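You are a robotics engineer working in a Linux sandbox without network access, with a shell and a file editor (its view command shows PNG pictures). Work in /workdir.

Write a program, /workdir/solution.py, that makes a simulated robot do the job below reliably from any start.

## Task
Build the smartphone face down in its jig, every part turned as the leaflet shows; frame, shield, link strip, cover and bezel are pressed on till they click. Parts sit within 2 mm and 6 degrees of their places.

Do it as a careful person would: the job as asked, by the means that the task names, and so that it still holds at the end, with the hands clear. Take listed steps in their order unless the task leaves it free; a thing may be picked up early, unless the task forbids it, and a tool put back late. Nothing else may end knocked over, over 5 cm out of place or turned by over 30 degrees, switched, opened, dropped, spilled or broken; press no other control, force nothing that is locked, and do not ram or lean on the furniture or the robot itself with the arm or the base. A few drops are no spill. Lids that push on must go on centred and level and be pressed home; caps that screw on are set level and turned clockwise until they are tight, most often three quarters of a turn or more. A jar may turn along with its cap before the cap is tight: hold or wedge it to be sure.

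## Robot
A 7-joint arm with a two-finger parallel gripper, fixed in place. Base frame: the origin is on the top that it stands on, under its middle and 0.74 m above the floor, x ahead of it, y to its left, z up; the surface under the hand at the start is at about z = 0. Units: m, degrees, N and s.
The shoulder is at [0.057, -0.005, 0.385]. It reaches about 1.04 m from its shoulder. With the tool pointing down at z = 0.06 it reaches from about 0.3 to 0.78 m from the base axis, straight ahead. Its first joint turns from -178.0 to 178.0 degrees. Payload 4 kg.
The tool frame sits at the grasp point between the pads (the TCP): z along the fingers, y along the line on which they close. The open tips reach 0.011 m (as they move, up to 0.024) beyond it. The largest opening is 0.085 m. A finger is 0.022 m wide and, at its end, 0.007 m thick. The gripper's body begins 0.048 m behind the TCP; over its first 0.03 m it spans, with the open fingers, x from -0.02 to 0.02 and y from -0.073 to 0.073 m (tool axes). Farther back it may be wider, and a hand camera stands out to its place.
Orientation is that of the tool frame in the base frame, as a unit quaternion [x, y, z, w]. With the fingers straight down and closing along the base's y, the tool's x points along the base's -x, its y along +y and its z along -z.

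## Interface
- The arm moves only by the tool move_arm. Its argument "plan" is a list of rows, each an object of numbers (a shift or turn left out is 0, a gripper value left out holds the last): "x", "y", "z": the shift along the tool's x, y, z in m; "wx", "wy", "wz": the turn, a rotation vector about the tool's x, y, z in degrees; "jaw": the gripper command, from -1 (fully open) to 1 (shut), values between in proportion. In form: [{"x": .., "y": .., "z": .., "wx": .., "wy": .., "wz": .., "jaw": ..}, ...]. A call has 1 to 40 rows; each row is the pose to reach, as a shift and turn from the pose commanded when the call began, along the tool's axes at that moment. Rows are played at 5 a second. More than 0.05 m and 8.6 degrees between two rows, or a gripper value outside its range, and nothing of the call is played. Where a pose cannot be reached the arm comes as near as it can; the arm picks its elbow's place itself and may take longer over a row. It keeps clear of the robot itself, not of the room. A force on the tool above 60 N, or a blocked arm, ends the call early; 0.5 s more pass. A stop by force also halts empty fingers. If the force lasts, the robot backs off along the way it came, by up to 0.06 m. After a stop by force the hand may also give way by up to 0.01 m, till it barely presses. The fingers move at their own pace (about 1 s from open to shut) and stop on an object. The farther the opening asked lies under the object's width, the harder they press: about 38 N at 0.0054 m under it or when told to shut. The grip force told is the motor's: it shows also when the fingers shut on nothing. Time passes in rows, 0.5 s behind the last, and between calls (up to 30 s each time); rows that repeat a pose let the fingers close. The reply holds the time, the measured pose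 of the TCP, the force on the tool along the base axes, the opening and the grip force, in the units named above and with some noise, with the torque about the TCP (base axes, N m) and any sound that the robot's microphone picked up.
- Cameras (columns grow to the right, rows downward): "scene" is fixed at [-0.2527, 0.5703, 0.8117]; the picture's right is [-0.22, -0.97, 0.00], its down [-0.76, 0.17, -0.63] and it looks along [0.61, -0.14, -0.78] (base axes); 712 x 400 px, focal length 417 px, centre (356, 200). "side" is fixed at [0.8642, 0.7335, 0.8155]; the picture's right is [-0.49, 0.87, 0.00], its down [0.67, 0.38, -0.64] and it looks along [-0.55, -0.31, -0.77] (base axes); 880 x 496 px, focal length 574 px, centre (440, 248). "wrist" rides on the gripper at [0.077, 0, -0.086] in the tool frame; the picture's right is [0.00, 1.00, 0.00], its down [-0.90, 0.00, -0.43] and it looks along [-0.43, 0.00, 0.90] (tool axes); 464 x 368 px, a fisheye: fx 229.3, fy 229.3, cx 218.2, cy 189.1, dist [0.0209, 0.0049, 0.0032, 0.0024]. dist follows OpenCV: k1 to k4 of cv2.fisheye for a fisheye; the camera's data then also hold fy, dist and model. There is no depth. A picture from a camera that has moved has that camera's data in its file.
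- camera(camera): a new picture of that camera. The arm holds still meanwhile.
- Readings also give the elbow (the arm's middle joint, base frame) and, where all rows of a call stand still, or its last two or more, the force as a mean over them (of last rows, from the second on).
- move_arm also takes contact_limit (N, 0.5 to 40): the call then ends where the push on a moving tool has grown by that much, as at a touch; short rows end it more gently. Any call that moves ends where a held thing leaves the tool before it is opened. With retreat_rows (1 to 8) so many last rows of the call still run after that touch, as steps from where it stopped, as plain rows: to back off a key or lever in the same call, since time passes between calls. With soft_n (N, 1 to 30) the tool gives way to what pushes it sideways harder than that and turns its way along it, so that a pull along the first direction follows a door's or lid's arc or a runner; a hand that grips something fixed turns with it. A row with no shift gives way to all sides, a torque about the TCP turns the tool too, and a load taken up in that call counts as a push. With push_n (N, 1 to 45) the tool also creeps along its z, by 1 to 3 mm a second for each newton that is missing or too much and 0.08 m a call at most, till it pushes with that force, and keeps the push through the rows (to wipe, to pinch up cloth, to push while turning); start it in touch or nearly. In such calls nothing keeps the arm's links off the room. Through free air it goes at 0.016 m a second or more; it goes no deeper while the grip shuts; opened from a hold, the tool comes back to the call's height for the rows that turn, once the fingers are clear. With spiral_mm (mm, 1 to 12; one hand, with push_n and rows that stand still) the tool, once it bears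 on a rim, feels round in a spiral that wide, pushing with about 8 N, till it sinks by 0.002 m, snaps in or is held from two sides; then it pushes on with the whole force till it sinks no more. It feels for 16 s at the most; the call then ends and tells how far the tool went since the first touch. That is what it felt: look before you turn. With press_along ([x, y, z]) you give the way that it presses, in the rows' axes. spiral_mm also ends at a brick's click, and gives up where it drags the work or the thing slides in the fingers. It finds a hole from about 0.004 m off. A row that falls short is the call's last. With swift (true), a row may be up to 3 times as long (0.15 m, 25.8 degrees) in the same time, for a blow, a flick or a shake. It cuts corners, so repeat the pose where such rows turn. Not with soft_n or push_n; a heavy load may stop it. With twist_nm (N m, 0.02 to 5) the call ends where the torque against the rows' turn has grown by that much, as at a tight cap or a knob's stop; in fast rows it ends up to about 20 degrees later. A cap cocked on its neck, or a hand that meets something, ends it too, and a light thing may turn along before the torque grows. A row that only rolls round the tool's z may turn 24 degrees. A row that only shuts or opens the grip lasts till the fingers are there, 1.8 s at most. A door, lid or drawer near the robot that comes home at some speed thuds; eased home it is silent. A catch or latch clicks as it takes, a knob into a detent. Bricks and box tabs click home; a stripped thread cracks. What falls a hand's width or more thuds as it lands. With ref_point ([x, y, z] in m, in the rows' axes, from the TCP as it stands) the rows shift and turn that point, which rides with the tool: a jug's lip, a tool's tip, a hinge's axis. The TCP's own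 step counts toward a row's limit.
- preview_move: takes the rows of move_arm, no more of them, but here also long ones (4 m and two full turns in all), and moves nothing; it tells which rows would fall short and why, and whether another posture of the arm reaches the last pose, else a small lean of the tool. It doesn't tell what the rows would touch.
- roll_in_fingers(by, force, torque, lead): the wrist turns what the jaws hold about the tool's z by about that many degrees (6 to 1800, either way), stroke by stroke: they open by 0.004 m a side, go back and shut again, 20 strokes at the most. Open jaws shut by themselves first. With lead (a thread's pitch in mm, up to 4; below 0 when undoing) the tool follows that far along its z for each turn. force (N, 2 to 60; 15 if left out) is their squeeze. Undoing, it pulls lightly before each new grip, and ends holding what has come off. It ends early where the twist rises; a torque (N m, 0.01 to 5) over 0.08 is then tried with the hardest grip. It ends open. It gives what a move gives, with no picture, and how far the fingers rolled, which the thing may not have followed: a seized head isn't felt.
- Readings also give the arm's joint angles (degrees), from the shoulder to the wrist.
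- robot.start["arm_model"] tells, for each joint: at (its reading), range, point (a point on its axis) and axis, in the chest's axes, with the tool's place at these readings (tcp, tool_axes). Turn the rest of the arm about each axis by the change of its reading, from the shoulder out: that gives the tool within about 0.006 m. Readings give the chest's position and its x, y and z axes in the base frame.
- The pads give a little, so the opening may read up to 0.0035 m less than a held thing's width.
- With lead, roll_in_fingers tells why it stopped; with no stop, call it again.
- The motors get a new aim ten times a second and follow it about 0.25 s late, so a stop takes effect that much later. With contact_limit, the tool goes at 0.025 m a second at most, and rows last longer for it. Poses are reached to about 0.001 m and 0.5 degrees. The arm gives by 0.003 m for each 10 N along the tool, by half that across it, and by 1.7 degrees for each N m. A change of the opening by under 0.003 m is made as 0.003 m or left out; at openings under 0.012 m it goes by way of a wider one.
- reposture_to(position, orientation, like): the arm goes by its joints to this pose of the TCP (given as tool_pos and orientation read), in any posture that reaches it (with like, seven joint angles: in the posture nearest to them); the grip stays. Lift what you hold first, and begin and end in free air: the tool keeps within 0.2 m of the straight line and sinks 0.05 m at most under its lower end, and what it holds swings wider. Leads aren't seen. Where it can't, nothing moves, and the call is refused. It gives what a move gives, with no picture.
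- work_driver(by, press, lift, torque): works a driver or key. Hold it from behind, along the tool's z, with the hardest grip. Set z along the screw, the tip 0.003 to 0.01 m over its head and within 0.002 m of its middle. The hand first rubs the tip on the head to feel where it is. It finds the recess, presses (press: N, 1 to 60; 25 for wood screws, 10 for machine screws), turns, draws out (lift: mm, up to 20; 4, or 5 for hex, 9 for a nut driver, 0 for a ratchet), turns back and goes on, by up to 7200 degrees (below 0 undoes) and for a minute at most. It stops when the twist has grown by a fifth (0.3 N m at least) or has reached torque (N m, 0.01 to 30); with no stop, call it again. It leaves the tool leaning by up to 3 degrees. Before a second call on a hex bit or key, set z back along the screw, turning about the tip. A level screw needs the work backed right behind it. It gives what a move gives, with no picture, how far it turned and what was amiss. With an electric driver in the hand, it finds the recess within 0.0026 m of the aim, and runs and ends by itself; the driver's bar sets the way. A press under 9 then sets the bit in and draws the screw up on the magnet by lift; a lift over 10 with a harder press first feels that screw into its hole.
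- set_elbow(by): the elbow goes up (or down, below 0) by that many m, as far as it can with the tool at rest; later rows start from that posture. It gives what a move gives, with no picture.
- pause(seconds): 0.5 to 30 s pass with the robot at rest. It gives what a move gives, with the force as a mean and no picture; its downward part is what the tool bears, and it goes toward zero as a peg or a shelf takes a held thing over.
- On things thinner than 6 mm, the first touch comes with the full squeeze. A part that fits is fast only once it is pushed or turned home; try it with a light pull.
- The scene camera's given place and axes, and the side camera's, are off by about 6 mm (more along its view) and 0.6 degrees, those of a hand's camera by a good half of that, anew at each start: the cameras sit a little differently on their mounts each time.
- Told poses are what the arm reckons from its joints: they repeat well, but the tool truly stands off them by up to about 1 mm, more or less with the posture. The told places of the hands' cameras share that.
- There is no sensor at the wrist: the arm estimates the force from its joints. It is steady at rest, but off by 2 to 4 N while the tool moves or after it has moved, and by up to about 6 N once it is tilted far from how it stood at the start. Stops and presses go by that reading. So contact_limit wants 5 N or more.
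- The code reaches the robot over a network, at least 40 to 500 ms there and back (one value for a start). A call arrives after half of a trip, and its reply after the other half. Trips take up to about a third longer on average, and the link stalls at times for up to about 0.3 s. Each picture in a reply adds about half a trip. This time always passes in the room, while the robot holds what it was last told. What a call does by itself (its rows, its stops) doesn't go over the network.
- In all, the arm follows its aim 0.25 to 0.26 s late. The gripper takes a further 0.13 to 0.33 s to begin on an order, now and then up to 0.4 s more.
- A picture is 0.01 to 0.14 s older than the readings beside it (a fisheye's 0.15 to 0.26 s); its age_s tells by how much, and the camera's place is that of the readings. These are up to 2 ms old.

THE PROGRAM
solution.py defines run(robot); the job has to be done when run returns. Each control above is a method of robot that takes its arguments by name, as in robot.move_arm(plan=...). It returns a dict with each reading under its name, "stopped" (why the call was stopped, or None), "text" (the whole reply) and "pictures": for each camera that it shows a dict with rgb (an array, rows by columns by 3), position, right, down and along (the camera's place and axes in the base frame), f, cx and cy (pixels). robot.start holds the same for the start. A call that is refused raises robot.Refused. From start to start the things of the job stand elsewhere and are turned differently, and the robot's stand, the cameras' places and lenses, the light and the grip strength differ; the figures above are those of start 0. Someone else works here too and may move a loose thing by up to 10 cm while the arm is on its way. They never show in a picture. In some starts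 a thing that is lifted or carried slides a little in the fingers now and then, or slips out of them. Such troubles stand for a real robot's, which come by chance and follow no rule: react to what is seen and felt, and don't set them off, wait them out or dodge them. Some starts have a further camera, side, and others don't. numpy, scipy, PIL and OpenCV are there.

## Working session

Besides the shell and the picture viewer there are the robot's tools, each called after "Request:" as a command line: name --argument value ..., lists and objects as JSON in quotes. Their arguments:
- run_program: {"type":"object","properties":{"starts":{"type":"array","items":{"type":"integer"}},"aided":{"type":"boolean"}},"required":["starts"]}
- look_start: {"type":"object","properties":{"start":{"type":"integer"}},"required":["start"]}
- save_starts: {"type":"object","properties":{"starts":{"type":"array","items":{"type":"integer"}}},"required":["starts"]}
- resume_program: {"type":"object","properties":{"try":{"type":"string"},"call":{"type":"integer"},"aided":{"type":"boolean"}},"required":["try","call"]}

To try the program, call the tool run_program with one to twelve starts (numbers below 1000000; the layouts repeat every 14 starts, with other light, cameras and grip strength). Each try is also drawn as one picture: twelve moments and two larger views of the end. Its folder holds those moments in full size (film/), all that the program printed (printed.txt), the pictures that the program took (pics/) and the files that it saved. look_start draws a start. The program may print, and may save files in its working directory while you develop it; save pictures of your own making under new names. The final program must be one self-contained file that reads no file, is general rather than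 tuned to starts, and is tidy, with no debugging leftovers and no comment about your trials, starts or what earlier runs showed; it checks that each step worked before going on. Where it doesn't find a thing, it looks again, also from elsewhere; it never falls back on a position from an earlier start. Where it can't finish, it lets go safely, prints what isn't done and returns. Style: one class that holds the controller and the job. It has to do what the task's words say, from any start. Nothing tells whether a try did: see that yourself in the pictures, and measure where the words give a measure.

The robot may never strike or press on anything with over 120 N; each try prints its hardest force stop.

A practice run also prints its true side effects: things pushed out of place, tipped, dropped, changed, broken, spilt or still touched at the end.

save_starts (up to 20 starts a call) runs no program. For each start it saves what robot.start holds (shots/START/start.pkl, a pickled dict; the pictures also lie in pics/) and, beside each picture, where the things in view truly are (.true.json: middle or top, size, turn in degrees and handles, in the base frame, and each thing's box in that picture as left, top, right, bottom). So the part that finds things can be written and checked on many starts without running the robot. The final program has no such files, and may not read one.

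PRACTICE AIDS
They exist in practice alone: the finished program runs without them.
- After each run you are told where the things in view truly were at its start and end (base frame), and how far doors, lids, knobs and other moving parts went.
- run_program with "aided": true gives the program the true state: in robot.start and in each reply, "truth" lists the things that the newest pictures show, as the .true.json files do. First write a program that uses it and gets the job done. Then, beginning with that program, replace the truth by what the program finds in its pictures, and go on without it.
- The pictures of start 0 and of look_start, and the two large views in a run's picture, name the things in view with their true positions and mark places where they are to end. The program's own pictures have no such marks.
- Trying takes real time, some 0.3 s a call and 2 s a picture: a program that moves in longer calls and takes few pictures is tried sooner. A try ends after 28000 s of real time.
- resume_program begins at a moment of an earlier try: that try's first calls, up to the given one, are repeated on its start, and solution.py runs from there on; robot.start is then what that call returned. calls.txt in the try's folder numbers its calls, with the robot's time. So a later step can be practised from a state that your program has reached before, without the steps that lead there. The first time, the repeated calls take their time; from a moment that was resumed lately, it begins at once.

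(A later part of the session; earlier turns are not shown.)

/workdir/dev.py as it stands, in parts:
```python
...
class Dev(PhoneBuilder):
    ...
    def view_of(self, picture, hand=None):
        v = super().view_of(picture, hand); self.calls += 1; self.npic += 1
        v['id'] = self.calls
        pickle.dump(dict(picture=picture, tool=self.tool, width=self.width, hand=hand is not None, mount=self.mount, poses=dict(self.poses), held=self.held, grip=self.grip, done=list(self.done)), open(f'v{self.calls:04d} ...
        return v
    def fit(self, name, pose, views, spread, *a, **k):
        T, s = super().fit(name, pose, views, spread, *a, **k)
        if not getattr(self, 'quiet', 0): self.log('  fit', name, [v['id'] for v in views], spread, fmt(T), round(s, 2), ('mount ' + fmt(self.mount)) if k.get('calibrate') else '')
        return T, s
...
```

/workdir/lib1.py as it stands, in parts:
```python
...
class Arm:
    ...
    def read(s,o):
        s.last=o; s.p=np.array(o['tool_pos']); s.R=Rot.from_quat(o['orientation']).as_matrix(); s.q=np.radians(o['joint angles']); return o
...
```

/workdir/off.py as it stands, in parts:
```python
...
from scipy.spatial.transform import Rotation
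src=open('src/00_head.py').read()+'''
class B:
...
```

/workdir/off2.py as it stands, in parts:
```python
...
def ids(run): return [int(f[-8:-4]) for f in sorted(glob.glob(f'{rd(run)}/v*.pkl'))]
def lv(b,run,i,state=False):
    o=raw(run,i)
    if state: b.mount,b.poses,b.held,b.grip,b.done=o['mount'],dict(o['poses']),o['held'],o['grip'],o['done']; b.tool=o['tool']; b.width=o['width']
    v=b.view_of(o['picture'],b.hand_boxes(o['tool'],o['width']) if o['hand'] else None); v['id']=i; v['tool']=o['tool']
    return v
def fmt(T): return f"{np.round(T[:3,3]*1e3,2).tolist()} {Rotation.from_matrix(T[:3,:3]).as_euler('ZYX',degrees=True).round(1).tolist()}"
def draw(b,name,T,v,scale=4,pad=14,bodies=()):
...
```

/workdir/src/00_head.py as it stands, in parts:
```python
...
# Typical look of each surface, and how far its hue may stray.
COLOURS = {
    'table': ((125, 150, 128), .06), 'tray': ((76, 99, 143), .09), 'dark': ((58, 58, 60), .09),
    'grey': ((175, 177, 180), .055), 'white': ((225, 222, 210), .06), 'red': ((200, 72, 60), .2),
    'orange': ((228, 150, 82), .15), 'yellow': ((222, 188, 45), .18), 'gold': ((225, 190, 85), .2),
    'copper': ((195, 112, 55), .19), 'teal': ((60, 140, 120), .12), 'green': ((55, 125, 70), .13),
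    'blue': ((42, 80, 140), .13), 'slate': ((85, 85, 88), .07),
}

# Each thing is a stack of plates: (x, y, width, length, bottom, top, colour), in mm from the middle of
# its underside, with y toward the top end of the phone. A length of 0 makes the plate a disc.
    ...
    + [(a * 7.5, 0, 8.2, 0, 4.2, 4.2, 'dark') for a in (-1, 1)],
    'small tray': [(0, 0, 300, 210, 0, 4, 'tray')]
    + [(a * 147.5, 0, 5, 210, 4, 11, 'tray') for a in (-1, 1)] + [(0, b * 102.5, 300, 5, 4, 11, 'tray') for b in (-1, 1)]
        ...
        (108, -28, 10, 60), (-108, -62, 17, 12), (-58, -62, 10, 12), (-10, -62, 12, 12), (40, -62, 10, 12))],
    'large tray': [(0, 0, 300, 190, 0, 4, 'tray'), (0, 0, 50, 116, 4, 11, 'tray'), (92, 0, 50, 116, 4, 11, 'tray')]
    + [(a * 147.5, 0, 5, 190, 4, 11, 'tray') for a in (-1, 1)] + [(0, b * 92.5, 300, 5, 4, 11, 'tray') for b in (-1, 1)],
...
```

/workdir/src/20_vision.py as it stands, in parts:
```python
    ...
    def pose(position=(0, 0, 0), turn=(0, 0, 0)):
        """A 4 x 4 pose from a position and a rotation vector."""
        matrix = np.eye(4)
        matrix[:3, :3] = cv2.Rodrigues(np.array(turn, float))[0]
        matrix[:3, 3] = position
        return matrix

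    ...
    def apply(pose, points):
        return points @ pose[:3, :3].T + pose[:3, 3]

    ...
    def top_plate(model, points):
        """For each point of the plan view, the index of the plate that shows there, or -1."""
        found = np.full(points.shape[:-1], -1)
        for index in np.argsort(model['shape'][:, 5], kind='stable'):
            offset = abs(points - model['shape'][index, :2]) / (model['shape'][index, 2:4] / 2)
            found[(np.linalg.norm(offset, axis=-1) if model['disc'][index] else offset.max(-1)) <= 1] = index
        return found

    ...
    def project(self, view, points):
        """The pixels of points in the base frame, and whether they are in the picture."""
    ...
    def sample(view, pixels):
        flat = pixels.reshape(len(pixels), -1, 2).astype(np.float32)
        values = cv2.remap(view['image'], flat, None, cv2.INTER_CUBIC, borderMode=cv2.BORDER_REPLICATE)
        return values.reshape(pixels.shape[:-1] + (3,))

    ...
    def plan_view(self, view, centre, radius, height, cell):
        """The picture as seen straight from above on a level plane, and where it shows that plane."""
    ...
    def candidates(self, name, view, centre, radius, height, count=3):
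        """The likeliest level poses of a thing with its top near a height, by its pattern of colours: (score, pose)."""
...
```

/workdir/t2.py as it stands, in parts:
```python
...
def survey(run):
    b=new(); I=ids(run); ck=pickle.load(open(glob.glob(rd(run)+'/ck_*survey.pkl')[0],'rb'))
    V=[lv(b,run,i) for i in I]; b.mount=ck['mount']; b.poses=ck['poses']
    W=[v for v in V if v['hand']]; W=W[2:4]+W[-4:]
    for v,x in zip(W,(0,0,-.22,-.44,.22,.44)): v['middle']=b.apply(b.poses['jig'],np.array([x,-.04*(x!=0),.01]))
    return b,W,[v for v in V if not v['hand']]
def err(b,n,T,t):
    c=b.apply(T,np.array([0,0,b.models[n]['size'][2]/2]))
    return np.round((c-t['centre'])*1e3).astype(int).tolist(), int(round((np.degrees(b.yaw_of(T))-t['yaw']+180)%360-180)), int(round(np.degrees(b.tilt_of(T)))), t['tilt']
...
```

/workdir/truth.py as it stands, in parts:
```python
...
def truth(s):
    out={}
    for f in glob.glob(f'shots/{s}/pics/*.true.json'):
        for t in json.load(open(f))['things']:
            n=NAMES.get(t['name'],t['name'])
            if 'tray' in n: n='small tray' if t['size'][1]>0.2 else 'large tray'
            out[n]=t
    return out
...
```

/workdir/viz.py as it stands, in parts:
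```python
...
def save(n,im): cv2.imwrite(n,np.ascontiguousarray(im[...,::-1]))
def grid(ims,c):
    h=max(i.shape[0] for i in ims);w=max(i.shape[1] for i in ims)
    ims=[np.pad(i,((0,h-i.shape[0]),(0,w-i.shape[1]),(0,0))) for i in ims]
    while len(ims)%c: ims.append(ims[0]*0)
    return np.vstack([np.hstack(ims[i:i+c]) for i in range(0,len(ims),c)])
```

```bash
cd /workdir; cat > t3.py <<'E'
from t2 import *
rows=[]; stats={}
for s in (0,2,5,7,9,10,11,13):
    b,W,F=survey((8,s)); TT=truth(s); row=[]
    for n in ('motor','charging board','loudspeaker','silver camera','gold camera','earpiece','shield','bezel','main board'):
        t=TT[n]; c=np.array(t['centre']); T=b.pose(c-(0,0,t['size'][2]/2),(0,0,np.radians(t['yaw'])))
        for v in W[4:6]:
            rgb,seen,p=b.plan_view(v,c,.017,.016,.0004); row.append(np.clip(rgb,0,255).astype(np.uint8))
    rows.append(np.hstack(row))
    out=[]
    for n in ('jig','display','frame','battery','cover','main board','charging board','link strip'):
        if n=='jig': T=b.poses['jig']
        else:
            t=TT[n]; c=np.array(t['centre']); T=b.pose(c-(0,0,t['size'][2]/2),(0,0,np.radians(t['yaw'])))
        v=min(W,key=lambda v:np.linalg.norm(v['middle']-T[:3,3])); T,_=b.fit(n,T,[v],(3,3,3,8,3))
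        m=b.models[n]; g=np.stack(np.meshgrid(*[np.linspace(-.46,.46,31)*x for x in m['size'][:2]]),-1).reshape(-1,2); pl=b.top_plate(m,g)
        rgb=b.sample(v,b.project(v,b.apply(T,np.c_[g,m['shape'][pl,5]]))[0][None])[0]
        for col in set(m['colours']):
            k=(np.array(m['colours'])[pl]==col)&(pl>=0)
            if k.sum()>60: stats.setdefault((n,col),[]).append(np.median(rgb[k],0))
    v=W[1]; j=b.poses['jig']
    for nm,pt in (('table',(0,-.11,0)),('tray',(.16,-.03,.004))):
        g=np.array(pt)+np.random.uniform(-.015,.015,(200,3))*(1,1,0)
        stats.setdefault((nm,nm),[]).append(np.median(b.sample(v,b.project(v,b.apply(j,g))[0][None])[0],0))
save('tmp/a.png',np.vstack(rows))
for k,v in stats.items(): print(k[0][:7],k[1],COLOURS[k[1]][0],' '.join(','.join(str(int(x)) for x in c) for c in v))
E
python3 t3.py
```

```text
jig slate (85, 85, 88) 82,80,79 83,79,84 83,79,78 78,78,76 96,88,80 108,101,101 90,87,91 78,78,81
jig red (200, 72, 60) 166,75,62 155,71,64 156,72,60 159,74,60 180,80,61 195,92,78 172,79,69 161,76,65
display orange (228, 150, 82) 215,142,83 191,129,89 170,112,70 181,122,75 209,133,73 242,169,115 209,136,86 198,141,98
display grey (175, 177, 180) 171,171,167 155,154,160 129,131,128 144,146,141 169,159,144 198,199,196 167,166,169 160,166,169
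frame yellow (222, 188, 45) 218,186,69 204,173,74 201,172,70 198,172,63 231,192,71 250,221,106 223,187,67 179,155,53
frame grey (175, 177, 180) 203,203,199 136,137,138 182,185,183 165,170,165 187,181,163 211,214,209 150,151,150 134,140,139
frame dark (58, 58, 60) 94,97,95 77,81,84 84,87,87 78,83,81 111,107,95 138,141,141 75,76,77 57,64,65
battery yellow (222, 188, 45) 235,202,64 254,234,91 242,210,67 229,199,62 232,207,84 255,234,98 245,205,68 225,199,73
battery dark (58, 58, 60) 69,70,67 103,103,109 71,72,70 76,79,74 82,79,70 101,102,100 70,71,72 79,83,84
cover teal (60, 140, 120) 64,128,116 70,144,142 145,127,106 79,153,140 115,164,144 101,161,152 70,146,140 62,128,122
main bo green (55, 125, 70) 66,114,83 62,110,86 63,111,81 69,119,87 73,118,79 88,144,109 74,131,99 59,114,85
main bo grey (175, 177, 180) 235,238,235 189,190,193 205,205,197 247,253,249 241,241,232 253,254,254 238,238,236 167,174,175
main bo dark (58, 58, 60) 67,70,66 55,62,60 60,64,59 71,76,70 72,72,62 85,92,86 64,69,66 51,58,57
chargin grey (175, 177, 180) 245,252,254 207,211,227 225,227,227 253,255,255 235,237,237 244,250,254 252,254,255 198,209,217
chargin blue (42, 80, 140) 79,105,147 85,108,154 72,96,138 84,113,158 100,121,151 112,137,175 89,120,177 70,99,150
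chargin dark (58, 58, 60) 98,104,103 101,107,116 90,96,92 114,122,117 119,123,121 141,148,146 117,127,126 86,96,99
link st orange (228, 150, 82) 232,168,103 247,168,97 220,154,84 222,163,101 250,184,100 254,221,149 240,169,89 218,156,83
link st grey (175, 177, 180) 251,246,239 246,240,242 251,244,232 249,249,237 255,245,227 255,255,254 240,234,232 207,205,210
table table (125, 150, 128) 130,153,137 146,173,166 130,156,140 125,152,135 155,175,146 141,167,151 152,179,168 113,141,131
tray tray (76, 99, 143) 80,89,98 90,107,145 85,98,121 42,53,61 101,110,112 91,106,109 111,135,177 85,105,138
```

View /workdir/tmp/a.png

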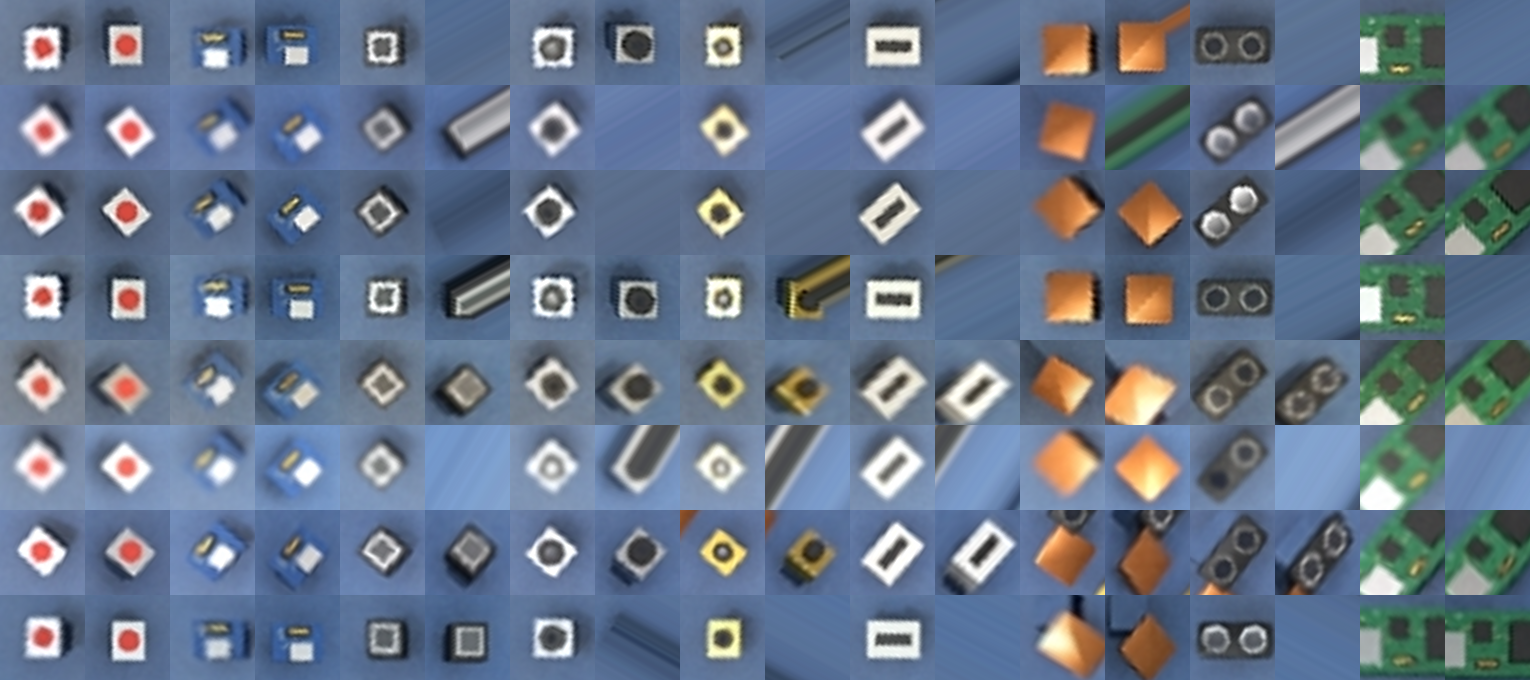

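```bash
cd /workdir; python3 - <<'E'
s=open('src/00_head.py').read()
i=s.index("COLOURS = {"); j=s.index("# Each thing is")
s=s[:i]+'''COLOURS = {
    'table': ((130, 157, 138), .06), 'tray': ((86, 108, 148), .11), 'dark': ((60, 61, 61), .09),
    'grey': ((175, 177, 178), .06), 'white': ((225, 222, 212), .06), 'red': ((190, 75, 63), .2),
    'orange': ((215, 145, 85), .15), 'yellow': ((222, 192, 62), .18), 'gold': ((215, 185, 85), .2),
    'copper': ((200, 120, 65), .19), 'teal': ((68, 142, 128), .13), 'green': ((62, 120, 82), .14),
    'blue': ((48, 88, 145), .15), 'slate': ((85, 85, 85), .07),
}

'''+s[j:]
i=s.index("    'small tray':"); j=s.index("    'large tray':")
s=s[:i]+'''    'small tray': [(0, 0, 300, 210, 0, 4, 'tray')] + [(*stand, 4, 11, 'tray') for stand in STANDS.values()]
    + [(a * 147.5, 0, 5, 210, 4, 11, 'tray') for a in (-1, 1)] + [(0, b * 102.5, 300, 5, 4, 11, 'tray') for b in (-1, 1)],
'''+s[j:]
s=s.replace("# Each thing is",'''# The stands that are moulded into the small tray, by the part that each is made for: (x, y, width, length) in mm.
STANDS = {
    'battery': (-95, 48, 43, 46), 'main board': (-5, 62, 43, 21), 'shield': (68, 62, 15, 16),
    'bezel': (-80, -14, 25, 12), 'loudspeaker': (-10, 0, 12, 12), 'charging board': (44, 0, 16, 12),
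    'link strip': (108, -28, 10, 60), 'earpiece': (-108, -62, 17, 12), 'gold camera': (-58, -62, 10, 12),
    'silver camera': (-10, -62, 12, 12), 'motor': (40, -62, 10, 12),
}

# Each thing is''')
open('src/00_head.py','w').write(s)
E
cat > t4.py <<'E'
from t2 import *
def balance(b,W):
    g=np.stack(np.meshgrid((-.042,.042),np.linspace(-.06,.06,30),.0135),-1).reshape(-1,3)
    rgb=np.vstack([b.sample(v,b.project(v,b.apply(b.poses['jig'],g))[0][None])[0] for v in W])
    return (85/np.median(rgb,0)).astype(np.float32)
if __name__=='__main__':
  for s in (0,2,5,7,9,10,11,13):
    b,W,F=survey((8,s)); TT=truth(s)
    b.balance=balance(b,[lv(b,(8,s),i) for i in ids((8,s)) if 10<i<27]); W=[dict(b.view_of(v,v['hand'])) for v in W]
    out=[]
    for n,k in (('small tray',4),('large tray',2)):
        C=sorted([c for v in (W[2],W[4]) for c in b.candidates(n,v,v['middle'],.12,.008,1)],key=lambda c:-c[0])
        R=[]
        for sc,T in C:
            T[2,3]=0; near=[v for v in W if np.linalg.norm((v['middle']-T[:3,3])[:2])<.3]
            T,sh=b.fit(n,T,near,(15,15,.01,.01,10),(12,9,6,4,3,2,2)); R.append((round(sh,2),round(sc,2),T))
        R.sort(key=lambda r:-r[0]*r[1])
        out.append((err(b,n,R[0][2],TT[n]) if n in TT else fmt(R[0][2]),[tuple(map(float,r[:2])) for r in R]))
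    print(s,b.balance.round(2),out)
    if s==5: save('tmp/a.png',grid([draw(b,'large tray',R[0][2],W[2],750),draw(b,'large tray',R[0][2],W[3],750)],2))
E
python3 t4.py
```

```text
0 [1.05 1.05 1.06] [('[100.37, 376.01, -0.0] [0.2, -0.0, -0.0]', [(0.54, 0.76), (0.48, 0.59)]), (([0, 3, -1], 0, 0, 0), [(0.47, 0.64), (0.41, 0.65)])]
2 [0.9  0.9  0.85] [(([1, -3, -2], -180, 0, 0), [(0.57, 0.76), (0.39, 0.55)]), ('[407.12, 63.0, -0.0] [-39.5, -0.0, -0.0]', [(0.53, 0.7), (0.42, 0.6)])]
5 [0.99 0.98 0.99] [(([-2, -4, -2], 0, 0, 0), [(0.49, 0.8), (0.37, 0.61)]), ('[398.97, 51.69, -0.0] [-42.8, -0.0, 0.0]', [(0.46, 0.73), (0.39, 0.66)])]
7 [0.99 0.95 0.98] [(([1, -2, -2], -180, 0, 0), [(0.53, 0.73), (0.32, 0.52)]), ('[150.83, 332.36, 0.0] [-0.1, -0.0, 0.0]', [(0.51, 0.64), (0.53, 0.56)])]
9 [0.81 0.85 0.94] [('[264.36, 122.61, -0.0] [135.2, 0.0, 0.0]', [(0.44, 0.81), (0.33, 0.62)]), (([0, 0, -1], -180, 0, 0), [(0.41, 0.67), (0.29, 0.72)])]
10 [0.81 0.81 0.82] [('[336.31, 132.71, -0.0] [133.9, -0.0, 0.0]', [(0.62, 0.67), (0.33, 0.51)]), ('[343.52, 139.64, -0.0] [-46.1, 0.0, -0.0]', [(0.6, 0.58), (0.33, 0.55)])]
11 [0.89 0.89 0.86] [(([-2, -2, -2], 180, 0, 0), [(0.49, 0.81), (0.35, 0.52)]), ('[334.87, 148.49, -0.0] [-49.0, -0.0, -0.0]', [(0.49, 0.72), (0.42, 0.55)])]
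13 [1.12 1.07 1.03] [('[183.42, 328.7, -0.0] [0.6, -0.0, -0.0]', [(0.42, 0.74), (0.42, 0.57)]), ('[184.7, 337.9, -0.0] [-0.1, -0.0, -0.0]', [(0.41, 0.65), (0.41, 0.63)])]
```

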